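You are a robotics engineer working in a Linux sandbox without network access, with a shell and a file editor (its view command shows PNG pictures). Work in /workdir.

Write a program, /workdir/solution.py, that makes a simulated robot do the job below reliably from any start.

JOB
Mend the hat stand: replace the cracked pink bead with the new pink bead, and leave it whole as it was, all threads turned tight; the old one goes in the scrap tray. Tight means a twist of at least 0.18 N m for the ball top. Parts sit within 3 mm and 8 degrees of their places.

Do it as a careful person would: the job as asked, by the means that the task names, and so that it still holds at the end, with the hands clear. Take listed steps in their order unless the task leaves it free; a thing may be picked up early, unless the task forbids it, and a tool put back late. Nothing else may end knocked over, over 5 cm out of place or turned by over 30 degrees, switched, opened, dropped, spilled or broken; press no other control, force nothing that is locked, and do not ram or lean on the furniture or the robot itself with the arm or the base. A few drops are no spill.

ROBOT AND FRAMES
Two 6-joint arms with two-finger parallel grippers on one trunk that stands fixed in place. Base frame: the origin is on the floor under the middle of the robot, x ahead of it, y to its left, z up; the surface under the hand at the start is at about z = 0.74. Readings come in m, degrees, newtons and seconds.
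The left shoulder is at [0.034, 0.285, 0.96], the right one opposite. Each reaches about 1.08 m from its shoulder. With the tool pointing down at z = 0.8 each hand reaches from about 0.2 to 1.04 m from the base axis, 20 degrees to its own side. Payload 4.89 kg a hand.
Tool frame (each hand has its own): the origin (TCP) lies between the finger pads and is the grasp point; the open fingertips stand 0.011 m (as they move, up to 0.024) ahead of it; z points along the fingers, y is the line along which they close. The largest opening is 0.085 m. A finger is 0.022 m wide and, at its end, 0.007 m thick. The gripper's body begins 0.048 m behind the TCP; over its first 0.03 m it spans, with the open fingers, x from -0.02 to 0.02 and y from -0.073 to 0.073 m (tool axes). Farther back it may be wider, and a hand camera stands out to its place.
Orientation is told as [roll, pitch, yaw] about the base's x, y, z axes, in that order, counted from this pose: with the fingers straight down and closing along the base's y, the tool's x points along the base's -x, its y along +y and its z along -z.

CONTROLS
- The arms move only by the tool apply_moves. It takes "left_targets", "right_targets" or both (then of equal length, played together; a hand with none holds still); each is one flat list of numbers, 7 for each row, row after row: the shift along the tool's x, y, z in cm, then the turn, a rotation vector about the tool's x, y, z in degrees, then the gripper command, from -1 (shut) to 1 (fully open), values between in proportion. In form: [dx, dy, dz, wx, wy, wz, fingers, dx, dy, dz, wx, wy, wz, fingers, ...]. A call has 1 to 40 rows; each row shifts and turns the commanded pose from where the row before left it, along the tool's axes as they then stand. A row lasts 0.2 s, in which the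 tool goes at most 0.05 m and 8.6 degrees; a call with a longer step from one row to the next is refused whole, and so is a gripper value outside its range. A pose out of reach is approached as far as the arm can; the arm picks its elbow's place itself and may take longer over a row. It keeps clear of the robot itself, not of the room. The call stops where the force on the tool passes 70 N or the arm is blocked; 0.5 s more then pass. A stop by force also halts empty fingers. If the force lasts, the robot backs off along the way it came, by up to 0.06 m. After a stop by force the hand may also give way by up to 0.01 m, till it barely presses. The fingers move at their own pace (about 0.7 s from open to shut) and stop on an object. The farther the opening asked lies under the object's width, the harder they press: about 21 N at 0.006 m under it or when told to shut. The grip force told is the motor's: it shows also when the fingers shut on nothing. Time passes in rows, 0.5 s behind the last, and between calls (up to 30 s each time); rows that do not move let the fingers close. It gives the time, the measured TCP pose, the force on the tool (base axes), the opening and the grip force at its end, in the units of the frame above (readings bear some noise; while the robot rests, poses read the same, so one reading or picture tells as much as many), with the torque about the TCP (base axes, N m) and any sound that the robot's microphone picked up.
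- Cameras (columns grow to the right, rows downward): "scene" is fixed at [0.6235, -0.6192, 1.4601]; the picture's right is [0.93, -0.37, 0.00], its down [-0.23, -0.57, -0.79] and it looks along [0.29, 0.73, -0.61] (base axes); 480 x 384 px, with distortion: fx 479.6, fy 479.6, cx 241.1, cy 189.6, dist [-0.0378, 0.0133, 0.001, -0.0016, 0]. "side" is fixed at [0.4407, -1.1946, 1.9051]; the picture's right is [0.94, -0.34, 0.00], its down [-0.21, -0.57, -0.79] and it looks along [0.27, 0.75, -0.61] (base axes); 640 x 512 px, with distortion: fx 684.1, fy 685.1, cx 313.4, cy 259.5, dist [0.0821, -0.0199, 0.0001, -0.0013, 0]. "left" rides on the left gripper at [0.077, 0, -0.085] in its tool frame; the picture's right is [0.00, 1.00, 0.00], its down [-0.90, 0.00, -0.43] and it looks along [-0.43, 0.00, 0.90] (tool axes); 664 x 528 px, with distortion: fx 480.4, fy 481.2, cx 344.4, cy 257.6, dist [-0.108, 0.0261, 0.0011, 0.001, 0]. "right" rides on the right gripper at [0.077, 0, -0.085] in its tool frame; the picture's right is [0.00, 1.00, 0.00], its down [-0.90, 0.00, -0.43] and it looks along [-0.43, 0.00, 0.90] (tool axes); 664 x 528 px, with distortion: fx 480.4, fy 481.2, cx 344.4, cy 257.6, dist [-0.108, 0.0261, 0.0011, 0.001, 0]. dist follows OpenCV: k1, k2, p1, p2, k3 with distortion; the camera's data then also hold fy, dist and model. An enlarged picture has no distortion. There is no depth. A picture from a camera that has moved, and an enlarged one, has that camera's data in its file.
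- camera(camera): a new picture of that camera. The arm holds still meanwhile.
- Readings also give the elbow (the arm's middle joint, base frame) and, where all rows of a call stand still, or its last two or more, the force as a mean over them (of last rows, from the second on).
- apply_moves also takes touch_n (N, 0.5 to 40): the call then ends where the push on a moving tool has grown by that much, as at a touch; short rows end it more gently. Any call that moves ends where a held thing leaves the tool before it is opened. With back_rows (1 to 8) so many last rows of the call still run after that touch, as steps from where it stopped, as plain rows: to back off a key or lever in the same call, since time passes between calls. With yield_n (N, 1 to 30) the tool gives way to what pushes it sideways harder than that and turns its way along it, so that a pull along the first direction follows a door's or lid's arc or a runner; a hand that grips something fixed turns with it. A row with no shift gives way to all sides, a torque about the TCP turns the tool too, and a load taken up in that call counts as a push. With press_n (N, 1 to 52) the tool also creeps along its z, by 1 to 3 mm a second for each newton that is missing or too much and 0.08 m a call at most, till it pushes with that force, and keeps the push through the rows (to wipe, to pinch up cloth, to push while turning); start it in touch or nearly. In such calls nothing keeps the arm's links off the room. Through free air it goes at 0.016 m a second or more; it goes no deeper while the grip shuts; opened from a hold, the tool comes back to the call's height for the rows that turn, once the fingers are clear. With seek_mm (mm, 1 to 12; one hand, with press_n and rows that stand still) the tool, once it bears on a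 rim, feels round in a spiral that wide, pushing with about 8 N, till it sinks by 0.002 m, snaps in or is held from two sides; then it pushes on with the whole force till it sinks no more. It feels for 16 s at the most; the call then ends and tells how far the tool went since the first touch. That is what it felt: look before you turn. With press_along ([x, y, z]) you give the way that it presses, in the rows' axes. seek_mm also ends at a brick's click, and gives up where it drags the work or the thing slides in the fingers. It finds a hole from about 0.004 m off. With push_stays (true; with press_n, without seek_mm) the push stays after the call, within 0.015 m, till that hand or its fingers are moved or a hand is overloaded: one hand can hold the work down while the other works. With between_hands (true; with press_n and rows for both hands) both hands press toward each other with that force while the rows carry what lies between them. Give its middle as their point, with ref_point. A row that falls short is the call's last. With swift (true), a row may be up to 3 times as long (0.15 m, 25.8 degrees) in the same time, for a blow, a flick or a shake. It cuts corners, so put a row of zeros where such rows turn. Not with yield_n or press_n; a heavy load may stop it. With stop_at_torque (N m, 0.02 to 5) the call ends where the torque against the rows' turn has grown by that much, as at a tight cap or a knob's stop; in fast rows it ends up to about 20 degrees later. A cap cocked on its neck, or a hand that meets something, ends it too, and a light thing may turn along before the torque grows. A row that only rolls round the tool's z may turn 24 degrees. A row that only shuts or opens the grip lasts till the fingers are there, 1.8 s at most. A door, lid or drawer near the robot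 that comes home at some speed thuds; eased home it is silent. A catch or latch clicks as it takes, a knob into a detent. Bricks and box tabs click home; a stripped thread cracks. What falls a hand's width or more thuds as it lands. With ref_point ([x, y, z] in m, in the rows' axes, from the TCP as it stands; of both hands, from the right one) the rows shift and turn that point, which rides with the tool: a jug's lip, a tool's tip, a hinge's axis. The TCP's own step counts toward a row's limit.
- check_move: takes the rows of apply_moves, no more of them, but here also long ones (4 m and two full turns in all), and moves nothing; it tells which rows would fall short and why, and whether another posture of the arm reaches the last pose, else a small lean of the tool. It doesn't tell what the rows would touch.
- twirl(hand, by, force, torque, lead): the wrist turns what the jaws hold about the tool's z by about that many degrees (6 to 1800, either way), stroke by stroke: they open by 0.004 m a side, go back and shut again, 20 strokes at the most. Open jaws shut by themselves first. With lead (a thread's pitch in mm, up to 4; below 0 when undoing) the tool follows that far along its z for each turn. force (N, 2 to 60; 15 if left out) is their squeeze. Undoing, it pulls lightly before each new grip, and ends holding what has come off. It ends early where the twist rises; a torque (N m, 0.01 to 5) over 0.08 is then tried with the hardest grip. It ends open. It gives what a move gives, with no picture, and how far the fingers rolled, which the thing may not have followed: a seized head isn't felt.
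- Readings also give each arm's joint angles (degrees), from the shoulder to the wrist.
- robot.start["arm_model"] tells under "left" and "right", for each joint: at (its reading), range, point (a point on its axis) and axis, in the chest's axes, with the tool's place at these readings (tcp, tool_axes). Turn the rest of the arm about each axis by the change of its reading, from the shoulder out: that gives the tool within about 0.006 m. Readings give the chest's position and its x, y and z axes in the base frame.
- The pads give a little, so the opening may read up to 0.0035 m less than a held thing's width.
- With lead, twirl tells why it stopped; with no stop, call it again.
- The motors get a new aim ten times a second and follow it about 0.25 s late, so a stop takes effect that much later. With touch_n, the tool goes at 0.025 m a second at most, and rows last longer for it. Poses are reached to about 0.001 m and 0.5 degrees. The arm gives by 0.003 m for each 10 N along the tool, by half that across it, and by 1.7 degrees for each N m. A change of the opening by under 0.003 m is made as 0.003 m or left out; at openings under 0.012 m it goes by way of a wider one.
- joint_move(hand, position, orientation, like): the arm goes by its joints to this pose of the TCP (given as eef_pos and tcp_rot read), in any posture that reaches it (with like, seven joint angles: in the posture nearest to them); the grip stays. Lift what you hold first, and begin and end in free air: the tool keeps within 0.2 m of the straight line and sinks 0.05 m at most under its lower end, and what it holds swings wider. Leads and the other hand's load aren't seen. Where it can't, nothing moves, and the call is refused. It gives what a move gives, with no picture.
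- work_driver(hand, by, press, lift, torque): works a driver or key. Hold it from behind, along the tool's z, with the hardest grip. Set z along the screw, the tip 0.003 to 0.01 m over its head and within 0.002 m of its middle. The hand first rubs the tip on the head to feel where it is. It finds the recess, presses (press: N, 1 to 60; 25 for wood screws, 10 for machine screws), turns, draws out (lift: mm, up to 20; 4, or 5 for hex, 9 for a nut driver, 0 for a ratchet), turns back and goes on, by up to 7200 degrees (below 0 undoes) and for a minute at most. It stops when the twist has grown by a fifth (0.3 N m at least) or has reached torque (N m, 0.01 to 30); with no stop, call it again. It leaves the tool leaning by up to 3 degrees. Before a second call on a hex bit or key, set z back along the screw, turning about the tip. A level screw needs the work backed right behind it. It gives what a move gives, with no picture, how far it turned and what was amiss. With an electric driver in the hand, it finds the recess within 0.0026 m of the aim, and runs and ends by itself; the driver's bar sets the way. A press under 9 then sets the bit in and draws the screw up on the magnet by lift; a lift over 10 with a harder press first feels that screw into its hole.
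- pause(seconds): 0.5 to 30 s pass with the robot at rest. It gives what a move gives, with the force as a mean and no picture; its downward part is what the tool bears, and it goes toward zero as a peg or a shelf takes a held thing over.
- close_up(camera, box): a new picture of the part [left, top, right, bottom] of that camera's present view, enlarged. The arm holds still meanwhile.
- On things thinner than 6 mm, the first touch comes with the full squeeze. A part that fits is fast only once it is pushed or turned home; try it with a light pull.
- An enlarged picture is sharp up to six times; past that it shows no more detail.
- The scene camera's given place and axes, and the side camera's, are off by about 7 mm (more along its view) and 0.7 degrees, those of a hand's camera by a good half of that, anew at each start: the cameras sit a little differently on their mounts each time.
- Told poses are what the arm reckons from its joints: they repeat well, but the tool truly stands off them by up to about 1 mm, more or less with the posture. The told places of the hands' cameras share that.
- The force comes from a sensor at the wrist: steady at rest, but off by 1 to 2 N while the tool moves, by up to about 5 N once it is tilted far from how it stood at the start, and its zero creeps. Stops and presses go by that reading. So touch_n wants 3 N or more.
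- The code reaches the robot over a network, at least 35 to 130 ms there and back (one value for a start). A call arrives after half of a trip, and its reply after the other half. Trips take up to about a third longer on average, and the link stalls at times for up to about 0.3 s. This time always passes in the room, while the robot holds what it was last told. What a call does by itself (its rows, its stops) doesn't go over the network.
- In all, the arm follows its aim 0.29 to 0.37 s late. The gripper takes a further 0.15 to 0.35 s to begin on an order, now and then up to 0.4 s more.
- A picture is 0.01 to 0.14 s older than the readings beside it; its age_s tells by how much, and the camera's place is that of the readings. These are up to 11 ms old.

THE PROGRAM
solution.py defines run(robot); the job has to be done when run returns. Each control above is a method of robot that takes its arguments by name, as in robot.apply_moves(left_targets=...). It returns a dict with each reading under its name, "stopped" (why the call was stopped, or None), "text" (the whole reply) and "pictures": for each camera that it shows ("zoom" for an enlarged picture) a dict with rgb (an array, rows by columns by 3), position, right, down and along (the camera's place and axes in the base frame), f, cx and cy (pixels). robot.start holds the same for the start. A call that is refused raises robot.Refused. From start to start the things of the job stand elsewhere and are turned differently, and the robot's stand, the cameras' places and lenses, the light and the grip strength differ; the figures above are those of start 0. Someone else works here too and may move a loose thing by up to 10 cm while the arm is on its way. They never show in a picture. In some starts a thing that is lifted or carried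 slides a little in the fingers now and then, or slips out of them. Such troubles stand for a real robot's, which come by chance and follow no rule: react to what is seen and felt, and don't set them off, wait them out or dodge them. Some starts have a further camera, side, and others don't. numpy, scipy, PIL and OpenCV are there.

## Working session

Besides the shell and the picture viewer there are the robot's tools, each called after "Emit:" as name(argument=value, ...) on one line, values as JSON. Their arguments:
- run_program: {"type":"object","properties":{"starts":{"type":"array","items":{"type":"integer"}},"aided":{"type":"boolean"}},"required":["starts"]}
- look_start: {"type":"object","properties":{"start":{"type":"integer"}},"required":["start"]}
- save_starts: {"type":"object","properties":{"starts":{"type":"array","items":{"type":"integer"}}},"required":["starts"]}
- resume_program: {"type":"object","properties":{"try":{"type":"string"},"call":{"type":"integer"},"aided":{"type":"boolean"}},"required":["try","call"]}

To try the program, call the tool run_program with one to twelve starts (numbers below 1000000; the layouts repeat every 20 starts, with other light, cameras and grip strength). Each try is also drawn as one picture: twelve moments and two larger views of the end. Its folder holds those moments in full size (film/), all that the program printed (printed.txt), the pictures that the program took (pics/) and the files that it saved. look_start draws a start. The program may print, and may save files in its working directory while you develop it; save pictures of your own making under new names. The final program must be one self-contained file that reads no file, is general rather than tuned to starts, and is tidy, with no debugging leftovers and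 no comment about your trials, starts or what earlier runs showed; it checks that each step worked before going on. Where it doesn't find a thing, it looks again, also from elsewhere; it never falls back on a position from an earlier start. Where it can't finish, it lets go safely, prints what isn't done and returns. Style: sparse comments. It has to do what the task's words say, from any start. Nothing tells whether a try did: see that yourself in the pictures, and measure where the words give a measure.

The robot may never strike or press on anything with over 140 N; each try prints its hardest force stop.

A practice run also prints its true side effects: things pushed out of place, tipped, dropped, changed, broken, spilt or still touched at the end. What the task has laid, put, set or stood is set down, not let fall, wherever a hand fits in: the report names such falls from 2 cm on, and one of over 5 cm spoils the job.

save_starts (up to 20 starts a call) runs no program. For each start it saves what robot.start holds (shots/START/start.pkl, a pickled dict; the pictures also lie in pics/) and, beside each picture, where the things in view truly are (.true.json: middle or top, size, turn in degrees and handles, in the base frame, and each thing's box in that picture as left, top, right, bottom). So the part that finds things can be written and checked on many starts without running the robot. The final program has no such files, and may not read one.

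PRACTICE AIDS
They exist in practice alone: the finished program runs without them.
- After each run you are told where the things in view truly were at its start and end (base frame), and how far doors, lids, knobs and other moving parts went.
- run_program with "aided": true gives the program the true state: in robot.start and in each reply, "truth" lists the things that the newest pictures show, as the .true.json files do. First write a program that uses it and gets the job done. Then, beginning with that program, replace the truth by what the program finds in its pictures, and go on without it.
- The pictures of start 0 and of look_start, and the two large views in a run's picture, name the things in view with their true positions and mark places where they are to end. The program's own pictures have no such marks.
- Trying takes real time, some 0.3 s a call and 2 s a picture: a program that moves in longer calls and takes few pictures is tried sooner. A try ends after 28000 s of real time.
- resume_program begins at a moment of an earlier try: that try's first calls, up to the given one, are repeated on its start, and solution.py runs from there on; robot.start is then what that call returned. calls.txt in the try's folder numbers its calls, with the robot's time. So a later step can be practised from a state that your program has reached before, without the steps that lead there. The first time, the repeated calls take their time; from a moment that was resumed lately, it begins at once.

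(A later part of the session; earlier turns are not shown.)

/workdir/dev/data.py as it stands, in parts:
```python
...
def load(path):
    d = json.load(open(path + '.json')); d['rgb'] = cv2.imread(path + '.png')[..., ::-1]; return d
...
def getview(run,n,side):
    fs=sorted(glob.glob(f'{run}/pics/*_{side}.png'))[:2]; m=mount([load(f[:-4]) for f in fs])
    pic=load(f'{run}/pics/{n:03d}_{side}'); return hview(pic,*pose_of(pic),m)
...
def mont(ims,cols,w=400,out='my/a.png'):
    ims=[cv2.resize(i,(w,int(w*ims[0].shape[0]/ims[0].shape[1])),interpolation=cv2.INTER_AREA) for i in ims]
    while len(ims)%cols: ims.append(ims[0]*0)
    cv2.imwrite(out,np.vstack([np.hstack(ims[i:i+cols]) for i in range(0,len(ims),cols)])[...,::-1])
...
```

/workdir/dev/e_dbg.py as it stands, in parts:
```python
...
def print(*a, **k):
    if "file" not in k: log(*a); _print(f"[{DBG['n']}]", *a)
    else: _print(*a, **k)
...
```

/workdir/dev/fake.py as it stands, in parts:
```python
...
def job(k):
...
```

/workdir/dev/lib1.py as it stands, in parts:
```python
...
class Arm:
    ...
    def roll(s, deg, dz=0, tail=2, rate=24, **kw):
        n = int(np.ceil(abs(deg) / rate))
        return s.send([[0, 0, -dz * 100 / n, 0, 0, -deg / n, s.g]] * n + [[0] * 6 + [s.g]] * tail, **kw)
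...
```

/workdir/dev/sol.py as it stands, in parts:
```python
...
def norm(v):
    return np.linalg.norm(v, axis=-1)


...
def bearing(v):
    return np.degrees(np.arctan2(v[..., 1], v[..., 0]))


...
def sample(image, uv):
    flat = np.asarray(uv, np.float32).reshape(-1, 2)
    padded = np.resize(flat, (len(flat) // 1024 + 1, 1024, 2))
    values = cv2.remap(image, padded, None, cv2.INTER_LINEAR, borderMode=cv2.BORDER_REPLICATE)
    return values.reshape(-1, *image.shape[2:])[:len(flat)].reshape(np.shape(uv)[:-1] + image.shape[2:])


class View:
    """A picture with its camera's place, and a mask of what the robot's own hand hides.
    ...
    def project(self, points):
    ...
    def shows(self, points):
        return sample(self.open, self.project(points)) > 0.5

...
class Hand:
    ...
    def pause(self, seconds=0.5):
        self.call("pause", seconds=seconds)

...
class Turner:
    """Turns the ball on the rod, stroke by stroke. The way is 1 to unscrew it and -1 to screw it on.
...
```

View /workdir/my/a.png

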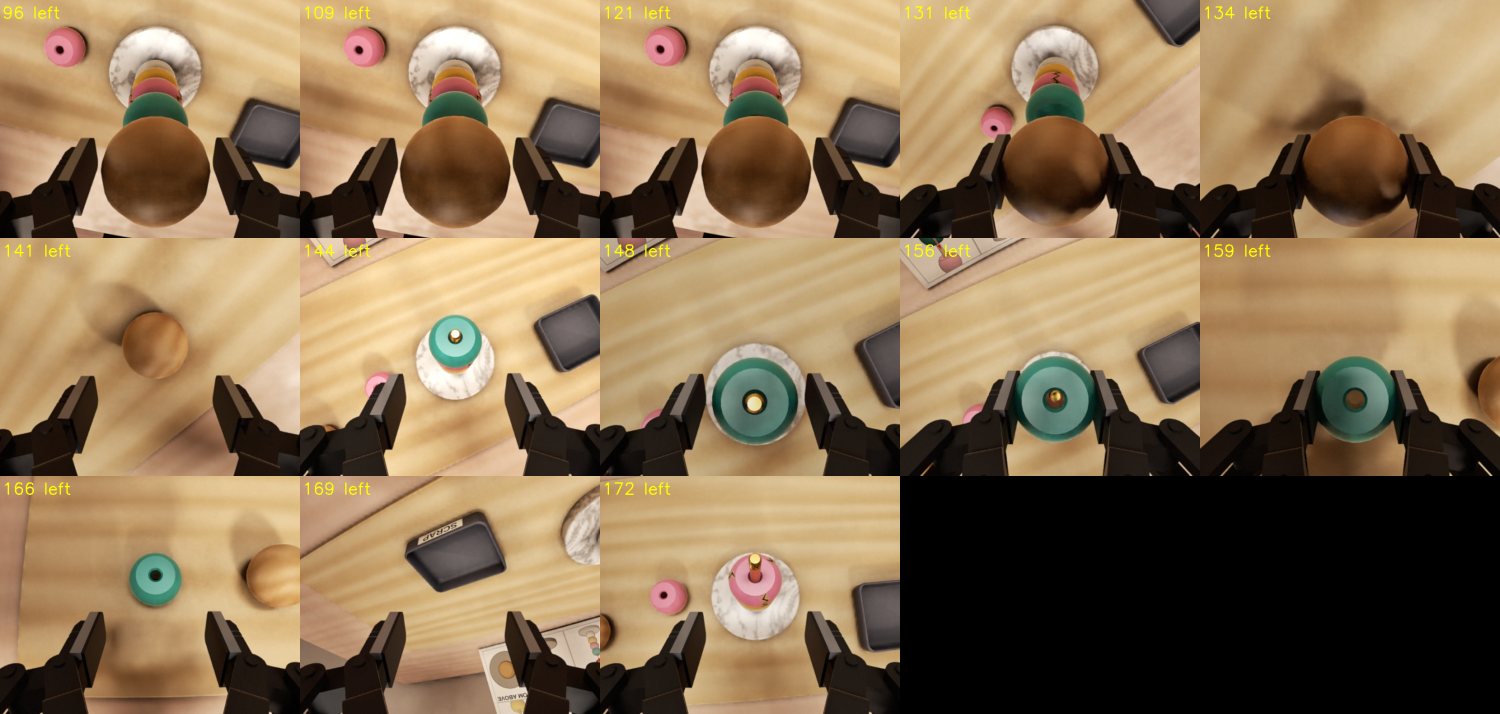

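```bash
cd /workdir && cat > dev/roll.sh <<'EOF'
#!/bin/bash
# roll.sh offset_m angle_deg drop_m : throw-away fall test
cat > /workdir/solution.py <<PY
import numpy as np
from scipy.spatial.transform import Rotation
def run(robot):
    r = robot.pause(seconds=0.5)
    R = Rotation.from_euler("xyz", r["left_tcp_rot"], degrees=True).as_matrix() @ np.diag([-1., 1, -1])
    g = (r["left_width"] - 0.012) / 0.0425 - 1
    a = np.radians($2); rows = []
    for d in ($1 * np.array([np.cos(a), np.sin(a), 0]), np.array([0, 0, -$3])):
        rows += [*map(float, d @ R * 100 / 6), 0, 0, 0, g] * 6
    robot.apply_moves(left_targets=rows + [0] * 6 + [g])
    robot.apply_moves(left_targets=[0] * 6 + [1])
    robot.pause(seconds=12)
PY
EOF
chmod +x dev/roll.sh; dev/roll.sh 0.072 -70 0.0
```

```text
(no output)
```

Emit:
resume_program(try="017_start100", call=131)

```text
start 100: the program ran to its end; ended at 206 s after 4 calls; force stops 0; side effects: none; picture: runs/018_start100/film.png
truly, at the start (base frame, m): hat stand foot middle [0.856, 0.073, 0.835], turned -97.0 degrees; white bead middle [0.856, 0.073, 0.785], turned -97.0 degrees; yellow bead middle [0.856, 0.073, 0.821], turned -97.0 degrees; pink bead middle [0.863, 0.187, 0.767], turned 68.0 degrees; teal bead middle [0.856, 0.073, 0.893], turned -97.0 degrees; ball top middle [0.856, 0.073, 0.937], turned -97.0 degrees; cracked pink bead middle [0.856, 0.073, 0.857], turned -97.0 degrees; scrap top [0.813, -0.116, 0.753], turned -90.0 degrees
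truly, at the end (base frame, m): hat stand foot middle [0.856, 0.074, 0.835], turned -96.0 degrees; white bead middle [0.856, 0.074, 0.785], turned -96.0 degrees; yellow bead middle [0.855, 0.074, 0.821], turned -96.0 degrees; pink bead middle [0.863, 0.187, 0.767], turned 68.0 degrees; teal bead middle [0.855, 0.074, 0.893], turned -96.0 degrees; ball top middle [0.947, -0.236, 0.775], turned 74.0 degrees; cracked pink bead middle [0.855, 0.074, 0.857], turned -96.0 degrees; scrap top [0.813, -0.116, 0.753], turned -90.0 degrees; mending board middle [0.893, 0.084, 0.744], turned -90.0 degrees; scrap tray middle [0.813, -0.116, 0.761], turned -90.0 degrees; hat stand leaflet middle [1.214, 0.0, 0.873], turned -85.0 degrees
```

```bash
cd /workdir && dev/roll.sh 0.015 -70 0.0
```

```text
(no output)
```

Emit:
resume_program(try="017_start100", call=131)

```text
start 100: the program ran to its end; ended at 208 s after 4 calls; force stops 0; side effects: none; picture: runs/019_start100/film.png
truly, at the start (base frame, m): hat stand foot middle [0.856, 0.073, 0.835], turned -97.0 degrees; white bead middle [0.856, 0.073, 0.785], turned -97.0 degrees; yellow bead middle [0.856, 0.073, 0.821], turned -97.0 degrees; pink bead middle [0.863, 0.187, 0.767], turned 68.0 degrees; teal bead middle [0.856, 0.073, 0.893], turned -97.0 degrees; ball top middle [0.856, 0.073, 0.937], turned -97.0 degrees; cracked pink bead middle [0.856, 0.073, 0.857], turned -97.0 degrees; scrap top [0.813, -0.116, 0.753], turned -90.0 degrees
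truly, at the end (base frame, m): hat stand foot middle [0.856, 0.074, 0.835], turned -96.0 degrees; white bead middle [0.856, 0.074, 0.785], turned -96.0 degrees; yellow bead middle [0.856, 0.074, 0.821], turned -96.0 degrees; pink bead middle [0.863, 0.187, 0.767], turned 68.0 degrees; teal bead middle [0.856, 0.074, 0.893], turned -96.0 degrees; ball top middle [0.881, -0.036, 0.775], turned -79.0 degrees; cracked pink bead middle [0.856, 0.074, 0.857], turned -96.0 degrees; scrap top [0.813, -0.116, 0.753], turned -90.0 degrees; mending board middle [0.893, 0.084, 0.744], turned -90.0 degrees; scrap tray middle [0.813, -0.116, 0.761], turned -90.0 degrees; hat stand leaflet middle [1.214, 0.0, 0.873], turned -85.0 degrees
```

```bash
cd /workdir && dev/roll.sh 0.035 -70 0.0
```

```text
(no output)
```

Emit:
resume_program(try="017_start100", call=131)

```text
start 100: the program ran to its end; ended at 208 s after 4 calls; force stops 0; side effects: none; picture: runs/020_start100/film.png
truly, at the start (base frame, m): hat stand foot middle [0.856, 0.073, 0.835], turned -97.0 degrees; white bead middle [0.856, 0.073, 0.785], turned -97.0 degrees; yellow bead middle [0.856, 0.073, 0.821], turned -97.0 degrees; pink bead middle [0.863, 0.187, 0.767], turned 68.0 degrees; teal bead middle [0.856, 0.073, 0.893], turned -97.0 degrees; ball top middle [0.856, 0.073, 0.937], turned -97.0 degrees; cracked pink bead middle [0.856, 0.073, 0.857], turned -97.0 degrees; scrap top [0.813, -0.116, 0.753], turned -90.0 degrees
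truly, at the end (base frame, m): hat stand foot middle [0.856, 0.074, 0.835], turned -96.0 degrees; white bead middle [0.856, 0.074, 0.785], turned -96.0 degrees; yellow bead middle [0.856, 0.074, 0.821], turned -96.0 degrees; pink bead middle [0.863, 0.187, 0.767], turned 68.0 degrees; teal bead middle [0.856, 0.074, 0.893], turned -96.0 degrees; ball top middle [1.145, -0.381, 0.767], turned 2.0 degrees; cracked pink bead middle [0.856, 0.074, 0.857], turned -96.0 degrees; scrap top [0.813, -0.116, 0.753], turned -90.0 degrees; mending board middle [0.893, 0.084, 0.744], turned -90.0 degrees; scrap tray middle [0.813, -0.116, 0.761], turned -90.0 degrees; hat stand leaflet middle [1.214, 0.0, 0.873], turned -85.0 degrees
```

```bash
cd /workdir && dev/roll.sh 0.078 -70 0.0
```

```text
(no output)
```

Emit:
resume_program(try="017_start100", call=131)

```text
start 100: the program ran to its end; ended at 206 s after 4 calls; force stops 0; side effects: none; picture: runs/021_start100/film.png
truly, at the start (base frame, m): hat stand foot middle [0.856, 0.073, 0.835], turned -97.0 degrees; white bead middle [0.856, 0.073, 0.785], turned -97.0 degrees; yellow bead middle [0.856, 0.073, 0.821], turned -97.0 degrees; pink bead middle [0.863, 0.187, 0.767], turned 68.0 degrees; teal bead middle [0.856, 0.073, 0.893], turned -97.0 degrees; ball top middle [0.856, 0.073, 0.937], turned -97.0 degrees; cracked pink bead middle [0.856, 0.073, 0.857], turned -97.0 degrees; scrap top [0.813, -0.116, 0.753], turned -90.0 degrees
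truly, at the end (base frame, m): hat stand foot middle [0.856, 0.074, 0.835], turned -96.0 degrees; white bead middle [0.856, 0.074, 0.785], turned -96.0 degrees; yellow bead middle [0.856, 0.074, 0.821], turned -96.0 degrees; pink bead middle [0.863, 0.187, 0.767], turned 68.0 degrees; teal bead middle [0.856, 0.074, 0.893], turned -97.0 degrees; ball top middle [0.93, -0.182, 0.775], turned -146.0 degrees; cracked pink bead middle [0.856, 0.074, 0.857], turned -96.0 degrees; scrap top [0.813, -0.116, 0.753], turned -90.0 degrees; mending board middle [0.893, 0.084, 0.744], turned -90.0 degrees; scrap tray middle [0.813, -0.116, 0.761], turned -90.0 degrees; hat stand leaflet middle [1.214, 0.0, 0.873], turned -85.0 degrees
```

```bash
cd /workdir && dev/roll.sh 0.095 -70 0.0
```

```text
(no output)
```

Emit:
resume_program(try="017_start100", call=131)

```text
start 100: the program ran to its end; ended at 206 s after 4 calls; force stops 0; side effects: none; picture: runs/022_start100/film.png
truly, at the start (base frame, m): hat stand foot middle [0.856, 0.073, 0.835], turned -97.0 degrees; white bead middle [0.856, 0.073, 0.785], turned -97.0 degrees; yellow bead middle [0.856, 0.073, 0.821], turned -97.0 degrees; pink bead middle [0.863, 0.187, 0.767], turned 68.0 degrees; teal bead middle [0.856, 0.073, 0.893], turned -97.0 degrees; ball top middle [0.856, 0.073, 0.937], turned -97.0 degrees; cracked pink bead middle [0.856, 0.073, 0.857], turned -97.0 degrees; scrap top [0.813, -0.116, 0.753], turned -90.0 degrees
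truly, at the end (base frame, m): hat stand foot middle [0.856, 0.074, 0.835], turned -96.0 degrees; white bead middle [0.856, 0.074, 0.785], turned -96.0 degrees; yellow bead middle [0.856, 0.074, 0.821], turned -96.0 degrees; pink bead middle [0.863, 0.187, 0.767], turned 68.0 degrees; teal bead middle [0.856, 0.074, 0.893], turned -96.0 degrees; ball top middle [0.938, -0.208, 0.775], turned -152.0 degrees; cracked pink bead middle [0.856, 0.074, 0.857], turned -96.0 degrees; scrap top [0.813, -0.116, 0.753], turned -90.0 degrees; mending board middle [0.893, 0.084, 0.744], turned -90.0 degrees; scrap tray middle [0.813, -0.116, 0.761], turned -90.0 degrees; hat stand leaflet middle [1.214, 0.0, 0.873], turned -85.0 degrees
```

```bash
cd /workdir && cat > solution.py <<'EOF'
def run(robot):
    print(robot.start["right_eef_pos"], robot.start["right_tcp_rot"])
    for _ in range(4):
        r = robot.camera(camera="scene")
        print(r.get("clock"), [(t.get("name"), t.get("middle")) for t in r.get("truth", []) if "ball" in str(t.get("name"))])
EOF
```

```text
(no output)
```

Emit:
resume_program(try="017_start103", call=254, aided=true)

```text
start 103: the program ran to its end; ended at 420 s after 4 calls; force stops 0; side effects: hs ball on the floor; picture: runs/023_start103/film.png
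truly, at the start (base frame, m): hat stand foot middle [0.897, -0.105, 0.835], turned -82.0 degrees; white bead middle [0.897, -0.105, 0.785], turned -82.0 degrees; yellow bead middle [0.897, -0.105, 0.821], turned -82.0 degrees; pink bead middle [0.781, 0.16, 0.767], turned 150.0 degrees; teal bead middle [0.897, -0.105, 0.893], turned -82.0 degrees; ball top middle [0.897, -0.105, 0.937], turned -82.0 degrees; cracked pink bead middle [0.897, -0.105, 0.857], turned -82.0 degrees; scrap top [0.754, -0.002, 0.753], turned -178.0 degrees; scrap tray middle [0.754, -0.002, 0.761], turned -178.0 degrees
truly, at the end (base frame, m): hat stand foot middle [0.896, -0.106, 0.835], turned -81.0 degrees; white bead middle [0.896, -0.106, 0.785], turned -81.0 degrees; yellow bead middle [0.896, -0.106, 0.821], turned -81.0 degrees; pink bead middle [0.781, 0.16, 0.767], turned 150.0 degrees; teal bead middle [0.896, -0.106, 0.893], turned -81.0 degrees; ball top middle [0.852, -0.629, 0.027], turned -20.0 degrees; cracked pink bead middle [0.896, -0.106, 0.857], turned -81.0 degrees; scrap top [0.754, -0.002, 0.753], turned -178.0 degrees; mending board middle [0.903, -0.045, 0.744], turned -93.0 degrees; scrap tray middle [0.754, -0.002, 0.761], turned -178.0 degrees; hat stand leaflet middle [1.231, 0.058, 0.873], turned -90.0 degrees
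[0.8863, -0.1802, 0.9462] [-0.1, -10.2, 72.1]
None [('ball top', None)]
None [('ball top', None)]
None [('ball top', None)]
None [('ball top', None)]
```

```bash
cd /workdir && cat > dev/t14.py <<'EOF'
from data import *
# top-down mosaics of the table from the two resting views
ims=[]
for run in sys.argv[1:]:
    run='runs/'+run
    xs,ys=np.meshgrid(np.arange(1.45,0.45,-0.0025),np.arange(0.9,-0.9,-0.0025),indexing='ij')
    P=np.stack([xs,ys,0*xs+0.74],-1); acc=np.zeros(P.shape); n=np.zeros(P.shape[:2])
    for side in ('left','right'):
        f=sorted(glob.glob(f'{run}/pics/*_{side}.png'))[1]; pic=load(f[:-4]); v=View(pic)
        uv=v.project(P); ok=v.shows(P)&(((P-v.eye)@v.axes[2])>0.1)&~((uv[...,1]>320)&((uv[...,0]<190)|(uv[...,0]>500)))
        acc+=sample(v.rgb,uv)*ok[...,None]; n+=ok
    im=(acc/np.maximum(n,1)[...,None]).astype(np.uint8)
    for x in (0.6,0.8,1.0,1.2):
        r=int((1.45-x)/0.0025); im[r,::4]=255; cv2.putText(im,str(x),(2,r),0,0.5,(255,255,0),1)
    for y in (-0.6,-0.3,0,0.3,0.6):
        c=int((0.9-y)/0.0025); im[::4,c]=255; cv2.putText(im,str(y),(c,395),0,0.5,(255,255,0),1)
    ims.append(im)
mont(ims,3,520)
EOF
python dev/t14.py 017_start100 017_start101 017_start102 017_start103 017_start104 017_start105 016_start66 016_start75 016_start77
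```

```text
(no output)
```

View /workdir/my/a.png

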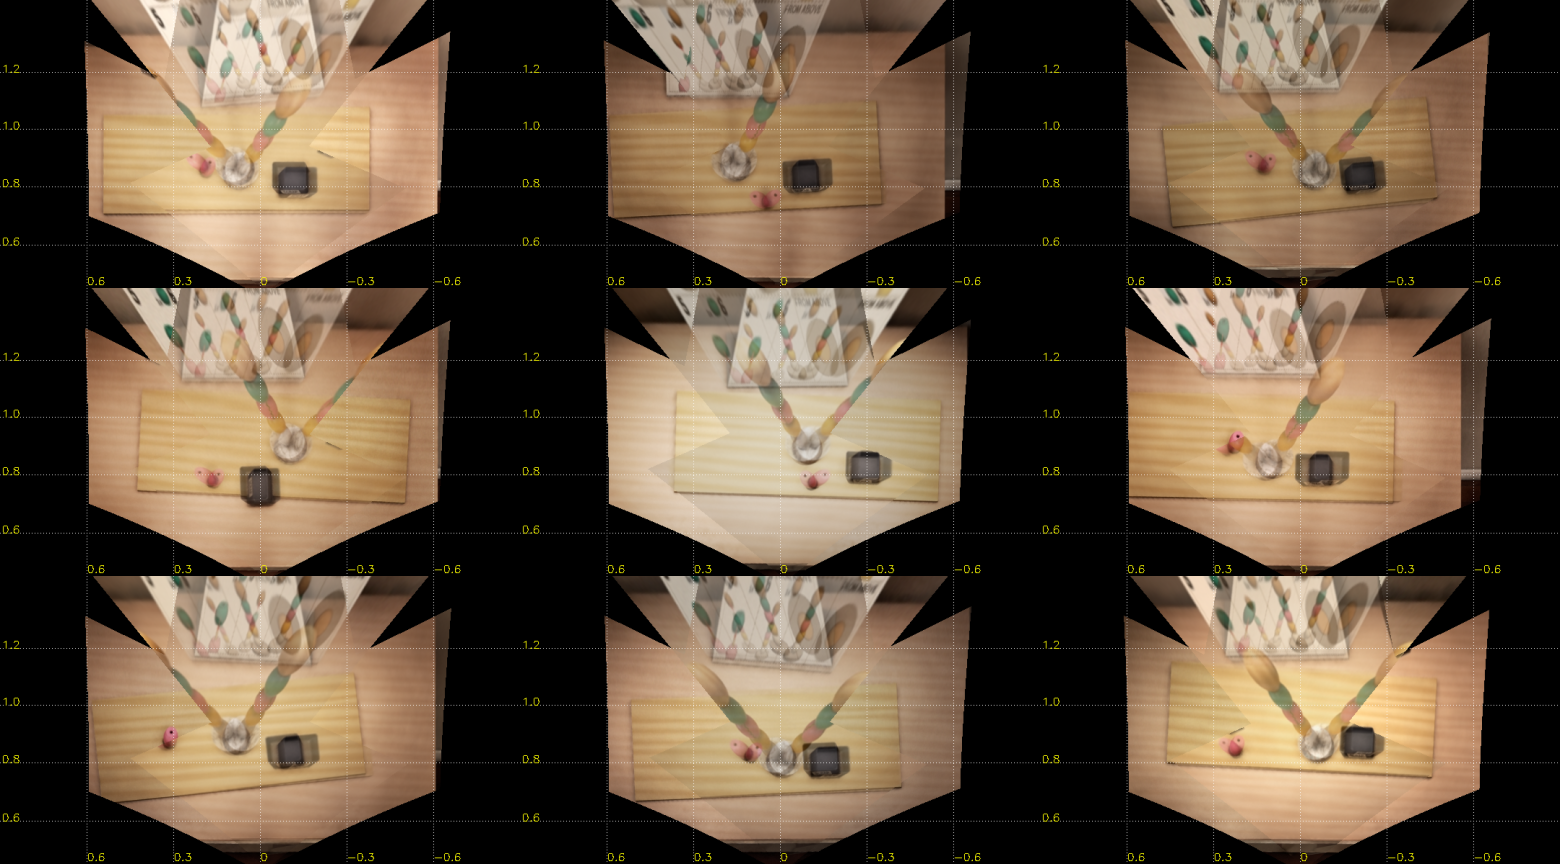

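```bash
cd /workdir && dev/roll.sh 0.03 -70 0.0
```

```text
(no output)
```

Emit:
resume_program(try="017_start100", call=156)

```text
start 100: the program ran to its end; ended at 243 s after 4 calls; force stops 0; side effects: none; picture: runs/024_start100/film.png
truly, at the start (base frame, m): hat stand foot middle [0.856, 0.073, 0.835], turned -97.0 degrees; white bead middle [0.856, 0.073, 0.785], turned -97.0 degrees; yellow bead middle [0.856, 0.073, 0.821], turned -97.0 degrees; pink bead middle [0.863, 0.187, 0.767], turned 68.0 degrees; teal bead middle [0.856, 0.073, 0.893], turned -97.0 degrees; ball top middle [0.856, 0.073, 0.937], turned -97.0 degrees; cracked pink bead middle [0.856, 0.073, 0.857], turned -97.0 degrees; scrap top [0.813, -0.116, 0.753], turned -90.0 degrees
truly, at the end (base frame, m):
```

```bash
cd /workdir && dev/roll.sh 0.04 -70 0.0
```

```text
(no output)
```

Emit:
resume_program(try="017_start100", call=156)

```text
start 100: the program ran to its end; ended at 243 s after 4 calls; force stops 0; side effects: none; picture: runs/025_start100/film.png
truly, at the start (base frame, m): hat stand foot middle [0.856, 0.073, 0.835], turned -97.0 degrees; white bead middle [0.856, 0.073, 0.785], turned -97.0 degrees; yellow bead middle [0.856, 0.073, 0.821], turned -97.0 degrees; pink bead middle [0.863, 0.187, 0.767], turned 68.0 degrees; teal bead middle [0.856, 0.073, 0.893], turned -97.0 degrees; ball top middle [0.856, 0.073, 0.937], turned -97.0 degrees; cracked pink bead middle [0.856, 0.073, 0.857], turned -97.0 degrees; scrap top [0.813, -0.116, 0.753], turned -90.0 degrees
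truly, at the end (base frame, m): hat stand foot middle [0.855, 0.073, 0.835], turned -96.0 degrees; white bead middle [0.855, 0.073, 0.785], turned -95.0 degrees; yellow bead middle [0.855, 0.073, 0.821], turned -95.0 degrees; pink bead middle [0.863, 0.187, 0.767], turned 68.0 degrees; teal bead middle [1.06, -0.186, 0.767], turned -20.0 degrees; ball top middle [0.824, 0.299, 0.775], turned 140.0 degrees; cracked pink bead middle [0.855, 0.073, 0.857], turned -90.0 degrees; scrap top [0.813, -0.116, 0.753], turned -90.0 degrees; mending board middle [0.893, 0.084, 0.744], turned -90.0 degrees; scrap tray middle [0.813, -0.116, 0.761], turned -90.0 degrees; hat stand leaflet middle [1.214, 0.0, 0.873], turned -85.0 degrees
```

```bash
cd /workdir && dev/roll.sh 0.07 -70 0.0
```

```text
(no output)
```

Emit:
resume_program(try="017_start100", call=156)

```text
start 100: the program ran to its end; ended at 242 s after 4 calls; force stops 0; side effects: none; picture: runs/026_start100/film.png
truly, at the start (base frame, m): hat stand foot middle [0.856, 0.073, 0.835], turned -97.0 degrees; white bead middle [0.856, 0.073, 0.785], turned -97.0 degrees; yellow bead middle [0.856, 0.073, 0.821], turned -97.0 degrees; pink bead middle [0.863, 0.187, 0.767], turned 68.0 degrees; teal bead middle [0.856, 0.073, 0.893], turned -97.0 degrees; ball top middle [0.856, 0.073, 0.937], turned -97.0 degrees; cracked pink bead middle [0.856, 0.073, 0.857], turned -97.0 degrees; scrap top [0.813, -0.116, 0.753], turned -90.0 degrees
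truly, at the end (base frame, m): hat stand foot middle [0.862, 0.058, 0.835], turned -98.0 degrees; white bead middle [0.862, 0.058, 0.785], turned -99.0 degrees; yellow bead middle [0.862, 0.058, 0.821], turned -116.0 degrees; pink bead middle [0.863, 0.187, 0.767], turned 68.0 degrees; teal bead middle [0.567, 0.702, 0.762], turned -61.0 degrees; ball top middle [0.824, 0.299, 0.775], turned 140.0 degrees; cracked pink bead middle [0.862, 0.059, 0.857], turned -130.0 degrees; scrap top [0.813, -0.116, 0.753], turned -90.0 degrees; mending board middle [0.893, 0.084, 0.744], turned -90.0 degrees; scrap tray middle [0.813, -0.116, 0.761], turned -90.0 degrees; hat stand leaflet middle [1.214, 0.0, 0.873], turned -85.0 degrees
```

```bash
cd /workdir && dev/roll.sh 0.045 -70 0.0
```

```text
(no output)
```

Emit:
resume_program(try="017_start100", call=131)

```text
start 100: the program ran to its end; ended at 206 s after 4 calls; force stops 0; side effects: none; picture: runs/027_start100/film.png
truly, at the start (base frame, m): hat stand foot middle [0.856, 0.073, 0.835], turned -97.0 degrees; white bead middle [0.856, 0.073, 0.785], turned -97.0 degrees; yellow bead middle [0.856, 0.073, 0.821], turned -97.0 degrees; pink bead middle [0.863, 0.187, 0.767], turned 68.0 degrees; teal bead middle [0.856, 0.073, 0.893], turned -97.0 degrees; ball top middle [0.856, 0.073, 0.937], turned -97.0 degrees; cracked pink bead middle [0.856, 0.073, 0.857], turned -97.0 degrees; scrap top [0.813, -0.116, 0.753], turned -90.0 degrees
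truly, at the end (base frame, m): hat stand foot middle [0.856, 0.074, 0.835], turned -96.0 degrees; white bead middle [0.856, 0.074, 0.785], turned -96.0 degrees; yellow bead middle [0.856, 0.074, 0.821], turned -96.0 degrees; pink bead middle [0.863, 0.187, 0.767], turned 68.0 degrees; teal bead middle [0.856, 0.074, 0.893], turned -96.0 degrees; ball top middle [1.29, -0.402, 0.766], turned -85.0 degrees; cracked pink bead middle [0.856, 0.074, 0.857], turned -96.0 degrees; scrap top [0.813, -0.116, 0.753], turned -90.0 degrees; mending board middle [0.893, 0.084, 0.744], turned -90.0 degrees; scrap tray middle [0.813, -0.116, 0.761], turned -90.0 degrees; hat stand leaflet middle [1.214, 0.0, 0.873], turned -85.0 degrees
```

```bash
cd /workdir && dev/roll.sh 0.027 -70 0.0
```

```text
(no output)
```

Emit:
resume_program(try="017_start100", call=131)

```text
start 100: the program ran to its end; ended at 208 s after 4 calls; force stops 0; side effects: hs ball on the floor; picture: runs/028_start100/film.png
truly, at the start (base frame, m): hat stand foot middle [0.856, 0.073, 0.835], turned -97.0 degrees; white bead middle [0.856, 0.073, 0.785], turned -97.0 degrees; yellow bead middle [0.856, 0.073, 0.821], turned -97.0 degrees; pink bead middle [0.863, 0.187, 0.767], turned 68.0 degrees; teal bead middle [0.856, 0.073, 0.893], turned -97.0 degrees; ball top middle [0.856, 0.073, 0.937], turned -97.0 degrees; cracked pink bead middle [0.856, 0.073, 0.857], turned -97.0 degrees; scrap top [0.813, -0.116, 0.753], turned -90.0 degrees
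truly, at the end (base frame, m): hat stand foot middle [0.856, 0.074, 0.835], turned -96.0 degrees; white bead middle [0.856, 0.074, 0.785], turned -96.0 degrees; yellow bead middle [0.856, 0.074, 0.821], turned -96.0 degrees; pink bead middle [0.863, 0.187, 0.767], turned 68.0 degrees; teal bead middle [0.856, 0.074, 0.893], turned -96.0 degrees; ball top middle [1.319, -1.535, 0.026], turned 130.0 degrees; cracked pink bead middle [0.856, 0.074, 0.857], turned -96.0 degrees; scrap top [0.813, -0.116, 0.753], turned -90.0 degrees; mending board middle [0.893, 0.084, 0.744], turned -90.0 degrees; scrap tray middle [0.813, -0.116, 0.761], turned -90.0 degrees; hat stand leaflet middle [1.214, 0.0, 0.873], turned -85.0 degrees
```

```bash
cd /workdir && dev/roll.sh 0.027 -103 0.0
```

```text
(no output)
```

Emit:
resume_program(try="017_start100", call=131)

```text
start 100: the program ran to its end; ended at 208 s after 4 calls; force stops 0; side effects: none; picture: runs/029_start100/film.png
truly, at the start (base frame, m): hat stand foot middle [0.856, 0.073, 0.835], turned -97.0 degrees; white bead middle [0.856, 0.073, 0.785], turned -97.0 degrees; yellow bead middle [0.856, 0.073, 0.821], turned -97.0 degrees; pink bead middle [0.863, 0.187, 0.767], turned 68.0 degrees; teal bead middle [0.856, 0.073, 0.893], turned -97.0 degrees; ball top middle [0.856, 0.073, 0.937], turned -97.0 degrees; cracked pink bead middle [0.856, 0.073, 0.857], turned -97.0 degrees; scrap top [0.813, -0.116, 0.753], turned -90.0 degrees
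truly, at the end (base frame, m): hat stand foot middle [0.856, 0.074, 0.835], turned -96.0 degrees; white bead middle [0.856, 0.074, 0.785], turned -96.0 degrees; yellow bead middle [0.856, 0.074, 0.821], turned -96.0 degrees; pink bead middle [0.863, 0.187, 0.767], turned 68.0 degrees; teal bead middle [0.856, 0.074, 0.893], turned -96.0 degrees; ball top middle [0.833, -0.04, 0.775], turned -100.0 degrees; cracked pink bead middle [0.856, 0.074, 0.857], turned -96.0 degrees; scrap top [0.813, -0.12, 0.753], turned -92.0 degrees; mending board middle [0.893, 0.084, 0.744], turned -90.0 degrees; scrap tray middle [0.813, -0.12, 0.761], turned -92.0 degrees; hat stand leaflet middle [1.214, 0.0, 0.873], turned -85.0 degrees
```

```bash
cd /workdir && dev/roll.sh 0.036 -103 0.0
```

```text
(no output)
```

Emit:
resume_program(try="017_start100", call=131)

```text
start 100: the program ran to its end; ended at 208 s after 4 calls; force stops 0; side effects: none; picture: runs/030_start100/film.png
truly, at the start (base frame, m): hat stand foot middle [0.856, 0.073, 0.835], turned -97.0 degrees; white bead middle [0.856, 0.073, 0.785], turned -97.0 degrees; yellow bead middle [0.856, 0.073, 0.821], turned -97.0 degrees; pink bead middle [0.863, 0.187, 0.767], turned 68.0 degrees; teal bead middle [0.856, 0.073, 0.893], turned -97.0 degrees; ball top middle [0.856, 0.073, 0.937], turned -97.0 degrees; cracked pink bead middle [0.856, 0.073, 0.857], turned -97.0 degrees; scrap top [0.813, -0.116, 0.753], turned -90.0 degrees
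truly, at the end (base frame, m): hat stand foot middle [0.856, 0.074, 0.835], turned -96.0 degrees; white bead middle [0.856, 0.074, 0.785], turned -96.0 degrees; yellow bead middle [0.856, 0.074, 0.821], turned -96.0 degrees; pink bead middle [0.863, 0.187, 0.767], turned 68.0 degrees; teal bead middle [0.856, 0.074, 0.893], turned -96.0 degrees; ball top middle [0.677, -0.096, 0.766], turned -108.0 degrees; cracked pink bead middle [0.856, 0.074, 0.857], turned -96.0 degrees; scrap top [0.813, -0.117, 0.753], turned -89.0 degrees; mending board middle [0.893, 0.084, 0.744], turned -90.0 degrees; scrap tray middle [0.813, -0.117, 0.761], turned -89.0 degrees; hat stand leaflet middle [1.214, 0.0, 0.873], turned -85.0 degrees
```

```bash
cd /workdir && dev/roll.sh 0.045 -103 0.0
```

```text
(no output)
```

Emit:
resume_program(try="017_start100", call=131)

```text
start 100: the program ran to its end; ended at 208 s after 4 calls; force stops 0; side effects: none; picture: runs/031_start100/film.png
truly, at the start (base frame, m): hat stand foot middle [0.856, 0.073, 0.835], turned -97.0 degrees; white bead middle [0.856, 0.073, 0.785], turned -97.0 degrees; yellow bead middle [0.856, 0.073, 0.821], turned -97.0 degrees; pink bead middle [0.863, 0.187, 0.767], turned 68.0 degrees; teal bead middle [0.856, 0.073, 0.893], turned -97.0 degrees; ball top middle [0.856, 0.073, 0.937], turned -97.0 degrees; cracked pink bead middle [0.856, 0.073, 0.857], turned -97.0 degrees; scrap top [0.813, -0.116, 0.753], turned -90.0 degrees
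truly, at the end (base frame, m): hat stand foot middle [0.856, 0.074, 0.835], turned -96.0 degrees; white bead middle [0.856, 0.074, 0.785], turned -96.0 degrees; yellow bead middle [0.856, 0.074, 0.821], turned -96.0 degrees; pink bead middle [0.863, 0.187, 0.767], turned 68.0 degrees; teal bead middle [0.856, 0.074, 0.893], turned -96.0 degrees; ball top middle [0.815, -0.048, 0.775], turned 168.0 degrees; cracked pink bead middle [0.856, 0.074, 0.857], turned -96.0 degrees; scrap top [0.812, -0.13, 0.753], turned -91.0 degrees; mending board middle [0.893, 0.084, 0.744], turned -90.0 degrees; scrap tray middle [0.812, -0.13, 0.761], turned -91.0 degrees; hat stand leaflet middle [1.214, 0.0, 0.873], turned -85.0 degrees
```

```bash
cd /workdir && dev/roll.sh 0.07 -103 0.0
```

```text
(no output)
```

Emit:
resume_program(try="017_start100", call=131)

```text
start 100: the program ran to its end; ended at 208 s after 4 calls; force stops 0; side effects: none; picture: runs/032_start100/film.png
truly, at the start (base frame, m): hat stand foot middle [0.856, 0.073, 0.835], turned -97.0 degrees; white bead middle [0.856, 0.073, 0.785], turned -97.0 degrees; yellow bead middle [0.856, 0.073, 0.821], turned -97.0 degrees; pink bead middle [0.863, 0.187, 0.767], turned 68.0 degrees; teal bead middle [0.856, 0.073, 0.893], turned -97.0 degrees; ball top middle [0.856, 0.073, 0.937], turned -97.0 degrees; cracked pink bead middle [0.856, 0.073, 0.857], turned -97.0 degrees; scrap top [0.813, -0.116, 0.753], turned -90.0 degrees
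truly, at the end (base frame, m): hat stand foot middle [0.856, 0.074, 0.835], turned -96.0 degrees; white bead middle [0.856, 0.074, 0.785], turned -96.0 degrees; yellow bead middle [0.856, 0.074, 0.821], turned -96.0 degrees; pink bead middle [0.863, 0.187, 0.767], turned 68.0 degrees; teal bead middle [0.856, 0.074, 0.893], turned -96.0 degrees; ball top middle [0.813, -0.056, 0.774], turned -170.0 degrees; cracked pink bead middle [0.856, 0.074, 0.857], turned -96.0 degrees; scrap top [0.81, -0.136, 0.753], turned -96.0 degrees; mending board middle [0.893, 0.084, 0.744], turned -90.0 degrees; scrap tray middle [0.81, -0.136, 0.761], turned -96.0 degrees; hat stand leaflet middle [1.214, 0.0, 0.873], turned -85.0 degrees
```

```bash
cd /workdir && cat dev/fake.py dev/t13.py dev/ed.py dev/f_drop.py dev/e_dbg.py; cat > dev/t15.py <<'EOF'
from data import *
for s in range(20):
    T={}
    for f in glob.glob(f'shots/{s}/pics/*.true.json'):
        d=json.load(open(f)); d=d if isinstance(d,list) else d.get('things',d)
        for t in d: T[t['name']]=t
    g=lambda n:np.array(T[n].get('middle',T[n].get('top')))
    st=g('teal bead'); tr=g('scrap tray') if 'scrap tray' in T else g('scrap'); b=g('pink bead')
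    print(s,st[:2],'tray %.3f %4.0f'%(norm((tr-st)[:2]),bearing(tr-st)),'bead %.3f %4.0f'%(norm((b-st)[:2]),bearing(b-st)))
EOF
python dev/t15.py
```

```text
from data import *
import sol
class FakeHand(Hand):
    _pose=None
    @property
    def pose(s): return s._pose
    @property
    def turn(s): return s._pose.turn if s._pose else Hand.turn.fget(s)
    def reading(s,name):
        if name=='eef_pos' and s._pose: return s._pose.place
        if name=='width': return np.array(2*s.load.radius if s.load else s.opening)
        return Hand.reading(s,name)
    def move(s,*route,**k): s.last=[s._pose,*route]; s._pose=route[-1]
    def settle(s,*a): pass
def job(k):
    st=pickle.load(open(f'shots/{k}/start.pkl','rb')); sol.Hand=FakeHand
    j=Job(type('R',(),dict(start=st,Refused=KeyError))()); T={}
    for f in glob.glob(f'shots/{k}/pics/*.true.json'):
        tr=json.load(open(f)); tr=tr if isinstance(tr,list) else tr.get('things',tr); T.update({o['name']:o for o in tr})
    b=j.bench; b.level=0.7485; b.level_known=True
    b.stand.place=np.r_[T['ball top']['centre'][:2],b.level]; b.tray.place=np.r_[T['scrap']['top'][:2],b.level]; b.tray.axis=heading(T['scrap']['yaw']); b.new.place=np.array(T['pink bead']['centre'])
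    for t in b.things: t.lost=False
    for h in j.hands: h._pose=h.rest
    return j
from fake import *
f=lambda s:np.array(re.findall(r'-?\d+\.?\d*',s),float)
E=[]; t0=time.time()
for run in sorted(glob.glob('runs/014*')):
    D=[(d,b) for d,v,b in dumps(run)]; j=job(int(run.split('start')[1])%20); side=name=None
    for l in logof(run).split('\n'):
        m=re.search(r'  plan (.*) (left|right)',l)
        if m: name,side=m[1],m[2]
        m=re.search(r'centre (left|right)',l)
        if m: name,side='ball top',m[1]
        if ' route ' not in l: continue
        P=[Pose(f(a)/1000,float(y),float(p)) for a,y,p in re.findall(r'\[([^\[\]]*)\] y(-?\d+) p(-?\d+)',l)]
        if norm(P[0].place-P[-1].place)<0.11: continue
        n=int(l[1:].split()[0]); d,b=[x for x in D if x[0]['n']<=n][-1]; b=__import__('copy').deepcopy(b)
        part={p.name:p for p in b.stand.stack+b.loose}[name]; b.take(part); j.bench=b; j.stand=b.stand; j.tray=b.tray
        h=j.hands[side=='right']; j.active=h; h._pose=P[0]; h.load=part; h.seat=part.seat; h.opening=2*part.radius-0.014
        try: j.travel(h,P[-1])
        except Setback as e: print(run,n,e); continue
        z=[round((p.place[2]+(p.turn@h.seat)[2]-b.level-part.half)*1000) for p in h.last]
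        E.append((j.exposure(P),j.exposure(h.last)))
        if len(sys.argv)>1: print(run[-2:],n,name,np.round(np.array(E[-1])*1000),z)
print(len(E),np.mean(E,0)*1000,time.time()-t0)
A,B,C,D,E='dev/a_core.py','dev/b_find.py','dev/c_hand.py','dev/d_job.py','dev/e_dbg.py'
def sub(f,a,b):
    s=open(f).read(); assert s.count(a)==1,(f,a,s.count(a)); open(f,'w').write(s.replace(a,b))
def span(f,a,b,new):
    s=open(f).read(); assert s.count(a)==1,(f,a,s.count(a)); i=s.index(a); j=s.index(b,i+1); open(f,'w').write(s[:i]+new+s[j:])

# ---- dev only: injected drops
PLAN = {}
_call = Hand.call
def call(s, name, **kw):
    job = DBG["job"]
    if not PLAN:
        rng = np.random.default_rng(int(job.robot.start["pictures"]["scene"]["rgb"].astype(int).sum()))
        names = rng.choice(["ball top", "teal bead", "cracked pink bead", "new pink bead"], DROPS, replace=False, p=WEIGHTS)
        PLAN.update({str(n): int(rng.integers(1, 2 if "cracked" in n else 3)) for n in names}); log("PLAN", PLAN)
    key = f"{s.side}_targets"
    if s.load and key in kw and len(kw) == 1 and len(kw[key]) >= 70 and s.load.name in PLAN and (norm((s.held - job.stand.place)[:2]) > 0.02 or s.held[2] > job.stand.tip[2] + s.load.half + 0.015):
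        PLAN[s.load.name] -= 1
        if PLAN[s.load.name] == 0:
            rows = np.array(kw[key]).reshape(-1, 7); k = int(np.random.default_rng(DBG['n']).integers(1, max(2, len(rows) - 3))); g = rows[0, 6]
            rows = rows[:k + 3]; rows[k:, 6] = (s.load.opening - 0.006) / 0.0425 - 1
            s.readings.update(s.robot.apply_moves(**{key: rows.ravel().tolist()})); print("DROP", s.load.name, s.held * 1000)
            kw = {key: [0.0] * 6 + [float(g)]}
    return _call(s, name, **kw)
Hand.call = call
DROPS, WEIGHTS = 3, [0.25, 0.25, 0.25, 0.25]


# ---- dev only
import time, traceback, functools
np.set_printoptions(precision=1, suppress=True, linewidth=220)
TRUTH, DBG = {}, dict(n=0, t0=time.time(), job=None)
NAMES = {"new pink bead": "pink bead", "hat stand": "hat stand foot"}
LOG = open("log.txt", "w")
_print = print
def print(*a, **k):
    if "file" not in k: log(*a); _print(f"[{DBG['n']}]", *a)
    else: _print(*a, **k)
def terr(name, place):
    t = TRUTH.get(NAMES.get(name, name))
    if not t or place is None: return ""
    return f" err{(np.array(place) - t['centre'])[:3 if 'stand' not in name and 'tray' not in name else 2] * 1000} tilt{t['tilt']}"
def log(*a):
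    j = DBG["job"]; print(f"[{DBG['n']} t={j.hands[0].readings['clock']:.0f} r={time.time() - DBG['t0']:.0f}]", *a, flush=True, file=LOG)
class Spy:
    def __init__(s, robot): s._r = robot; s.start = robot.start; s.Refused = robot.Refused
    def __getattr__(s, name):
        def f(**kw):
            if time.time() - DBG["t0"] > DBG.get("cap", 5400): raise TimeoutError("dev cap")
            rep = getattr(s._r, name)(**kw); DBG["n"] += 1
            for o in rep.get("truth") or []: TRUTH[o["name"]] = o
            extra = [l for l in rep["text"].split("\n") if "sound" in l.lower() or "heard" in l.lower()]
            if extra: log("   SOUND", extra)
            return rep
        return f
def wrapm(cls, name, before=None, after=None):
    f = getattr(cls, name)
    @functools.wraps(f)
    def g(s, *a, **k):
        if before: before(s, *a, **k)
        r = f(s, *a, **k)
        if after: after(s, r, *a, **k)
        return r
    setattr(cls, name, g)
def ps(p): return f"{p.place * 1000} y{p.yaw:.0f} p{p.pitch:.0f}"
for n in ("find_missing", "take_ball_off", "take_bead_off", "scrap", "stand_up", "put_bead_on", "put_ball_on", "screw_home", "check", "recover", "finish", "examine", "park"):
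    wrapm(Job, n, before=lambda s, *a, n=n, **k: log("==", n, *[getattr(x, "name", "") for x in a]))
wrapm(Job, "plan_grip", after=lambda s, r, part, *a: log("  plan", part.name, r[0].side, ps(r[1])))
wrapm(Job, "set_down", before=lambda s, hand, floor, *a, **k: log("  set_down at", floor * 1000))
wrapm(Bench, "put", after=lambda s, r, thing, found: log("  put", thing.name, found.place * 1000, f"s{found.share:.2f} ax{np.round(found.axis, 2).tolist()}", terr(thing.name, found.place)))
def _spot(s, r, view, part, place, axis):
    log("    spot", part.name, r and f"tool{(r.place - s.reading('eef_pos')) @ s.turn * 1000} at{r.place * 1000} s{r.share:.2f} tilt{part.tilt(r.axis):.1f}" + terr(part.name, r.place), f"w{s.reading('width')} F{s.reading('force')}")
wrapm(Hand, "spot", after=_spot)
wrapm(Hand, "calibrate", after=lambda s, r, *a: log("calib", s.side, r, s.camera_eye * 1000))
wrapm(Hand, "let_go", before=lambda s: log("  let_go", s.held * 1000, "F", s.reading("force")))
wrapm(Turner, "centre", after=lambda s, r: log("  centre", s.hand.side, s.pitch, s.sweep, s.stand.seat(s.ball) * 1000, "bias", s.bias * 1000, terr("ball top", s.stand.seat(s.ball))))
def yaws(): return [TRUTH.get(n, {}).get("yaw") for n in ("ball top", "hat stand foot")]
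wrapm(Turner, "stroke", after=lambda s, r, angle, rate, **k: log(f"  stroke {angle:.0f}@{rate} stop={r} yaw{s.hand.pose.yaw - s.azimuth:.0f} lift{s.stand.lift * 1000:.2f} push{s.hand.push:.1f} T{s.hand.torque:.2f} F{s.hand.reading('force')}", yaws()))
wrapm(Turner, "comes_off", after=lambda s, r: log("  comes_off", r, f"{s.hand.push:.1f}"))
wrapm(Turner, "tighten", after=lambda s, r: (log("  tighten", r, f"T{s.hand.torque:.2f}"), DBG.update(T=round(s.hand.torque, 2))))
_fh = find_hole
def find_hole(view, middle):
    r = _fh(view, middle)
    if r is not None: log("  HOLE", np.round(r, 2).tolist(), "tilt", degrees_of(-r[2]))
    return r
_att = Job.attempt
def attempt(s, action):
    r = _att(s, action)
    if not r: log("^^^ setback")
    return r
Job.attempt = attempt
import pickle, copy
DUMP = []
def _dump(s, view, wanted=None):
    if len(DUMP) < 120:
        DUMP.append(dict(n=DBG["n"], jpg=cv2.imencode(".png", np.clip(view.rgb, 0, 255).astype(np.uint8))[1], view={k: getattr(view, k) for k in ("tcp", "eye", "axes", "focal", "middle", "dist")}, open=np.packbits(view.open > 0),
                         wanted=wanted and wanted.name, level=s.level, level_known=s.level_known, lift=s.stand.lift, stack=[p.name for p in s.stand.stack], things={t.name: (t.place, t.axis, t.lost) for t in s.things}, truth=copy.deepcopy(TRUTH)))
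wrapm(Bench, "notice", before=_dump, after=lambda s, r, view, wanted=None: wanted and not r and log("  NOT SEEN", wanted.name))
wrapm(Bench, "seek", before=_dump)
def run(robot):
    job = DBG["job"] = Job(Spy(robot))
    try: job.run()
    except Exception: traceback.print_exc(file=__import__("sys").stdout)
    print("end", round(job.readings["clock"]), "tight T", DBG.get("T")); pickle.dump(DUMP, open("dump.pkl", "wb"))

_mv = Hand.move
def move(s, *route, **k):
    if s.load and len(route) > 1: log("  route", *[ps(p) for p in [s.pose, *route]])
    return _mv(s, *route, **k)
Hand.move = moveTraceback (most recent call last):
  File "/workdir/dev/t15.py", line 9, in <module>
    print(s,st[:2],'tray %.3f %4.0f'%(norm((tr-st)[:2]),bearing(tr-st)),'bead %.3f %4.0f'%(norm((b-st)[:2]),bearing(b-st)))
            ~~^^^^
IndexError: too many indices for array: array is 0-dimensional, but 1 were indexed
```

```bash
cd /workdir && cat > dev/t15.py <<'EOF'
from fake import *
for s in range(20):
    j=job(s); st,tr,b=j.stand.place,j.tray.place,j.bench.new.place; t=Turner(j.hands,j.bench,1)
    print(s,st[:2],'tray %.3f %4.0f'%(norm((tr-st)[:2]),bearing(tr-st)),'bead %.3f %4.0f'%(norm((b-st)[:2]),bearing(b-st)),t.hand.side,t.pitch,t.sweep,round(t.azimuth))
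EOF
python dev/t15.py
```

```text
0 [0.86 0.07] tray 0.194 -103 bead 0.114   86 left 0 150 -15
1 [0.87 0.16] tray 0.244 -102 bead 0.167 -141 left 0 150 -9
2 [ 0.86 -0.05] tray 0.159  -98 bead 0.174   85 right 0 150 16
3 [ 0.9 -0.1] tray 0.176  144 bead 0.289  114 right -10 60 12
4 [ 0.89 -0.1 ] tray 0.211 -111 bead 0.121 -171 right -5 60 12
5 [0.83 0.11] tray 0.177 -100 bead 0.136   70 left 0 150 -13
6 [0.88 0.09] tray 0.192 -107 bead 0.235   94 left -5 60 -13
7 [0.8  0.04] tray 0.226  -96 bead 0.230  100 left 0 150 -18
8 [0.85 0.05] tray 0.233  -82 bead 0.213   65 left 0 150 -16
9 [0.82 0.04] tray 0.229 -100 bead 0.134 -164 left 0 150 -18
10 [ 0.79 -0.07] tray 0.152 -105 bead 0.227   79 right 0 150 16
11 [0.84 0.05] tray 0.140  -77 bead 0.166   80 left 0 150 -16
12 [ 0.76 -0.01] tray 0.184  -92 bead 0.250   89 right 0 150 21
13 [0.85 0.09] tray 0.183 -112 bead 0.168  128 left 0 150 -13
14 [0.88 0.1 ] tray 0.159  -97 bead 0.174  121 left 0 150 -13
15 [ 0.81 -0.01] tray 0.149  -95 bead 0.111   81 right 0 150 20
16 [0.91 0.19] tray 0.239 -100 bead 0.137   54 left 0 150 -6
17 [ 0.86 -0.06] tray 0.144  -88 bead 0.284   93 right 0 150 16
18 [0.79 0.17] tray 0.266  -97 bead 0.136  108 left 0 150 -9
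19 [0.81 0.08] tray 0.208 -105 bead 0.123  157 left 0 150 -15
```

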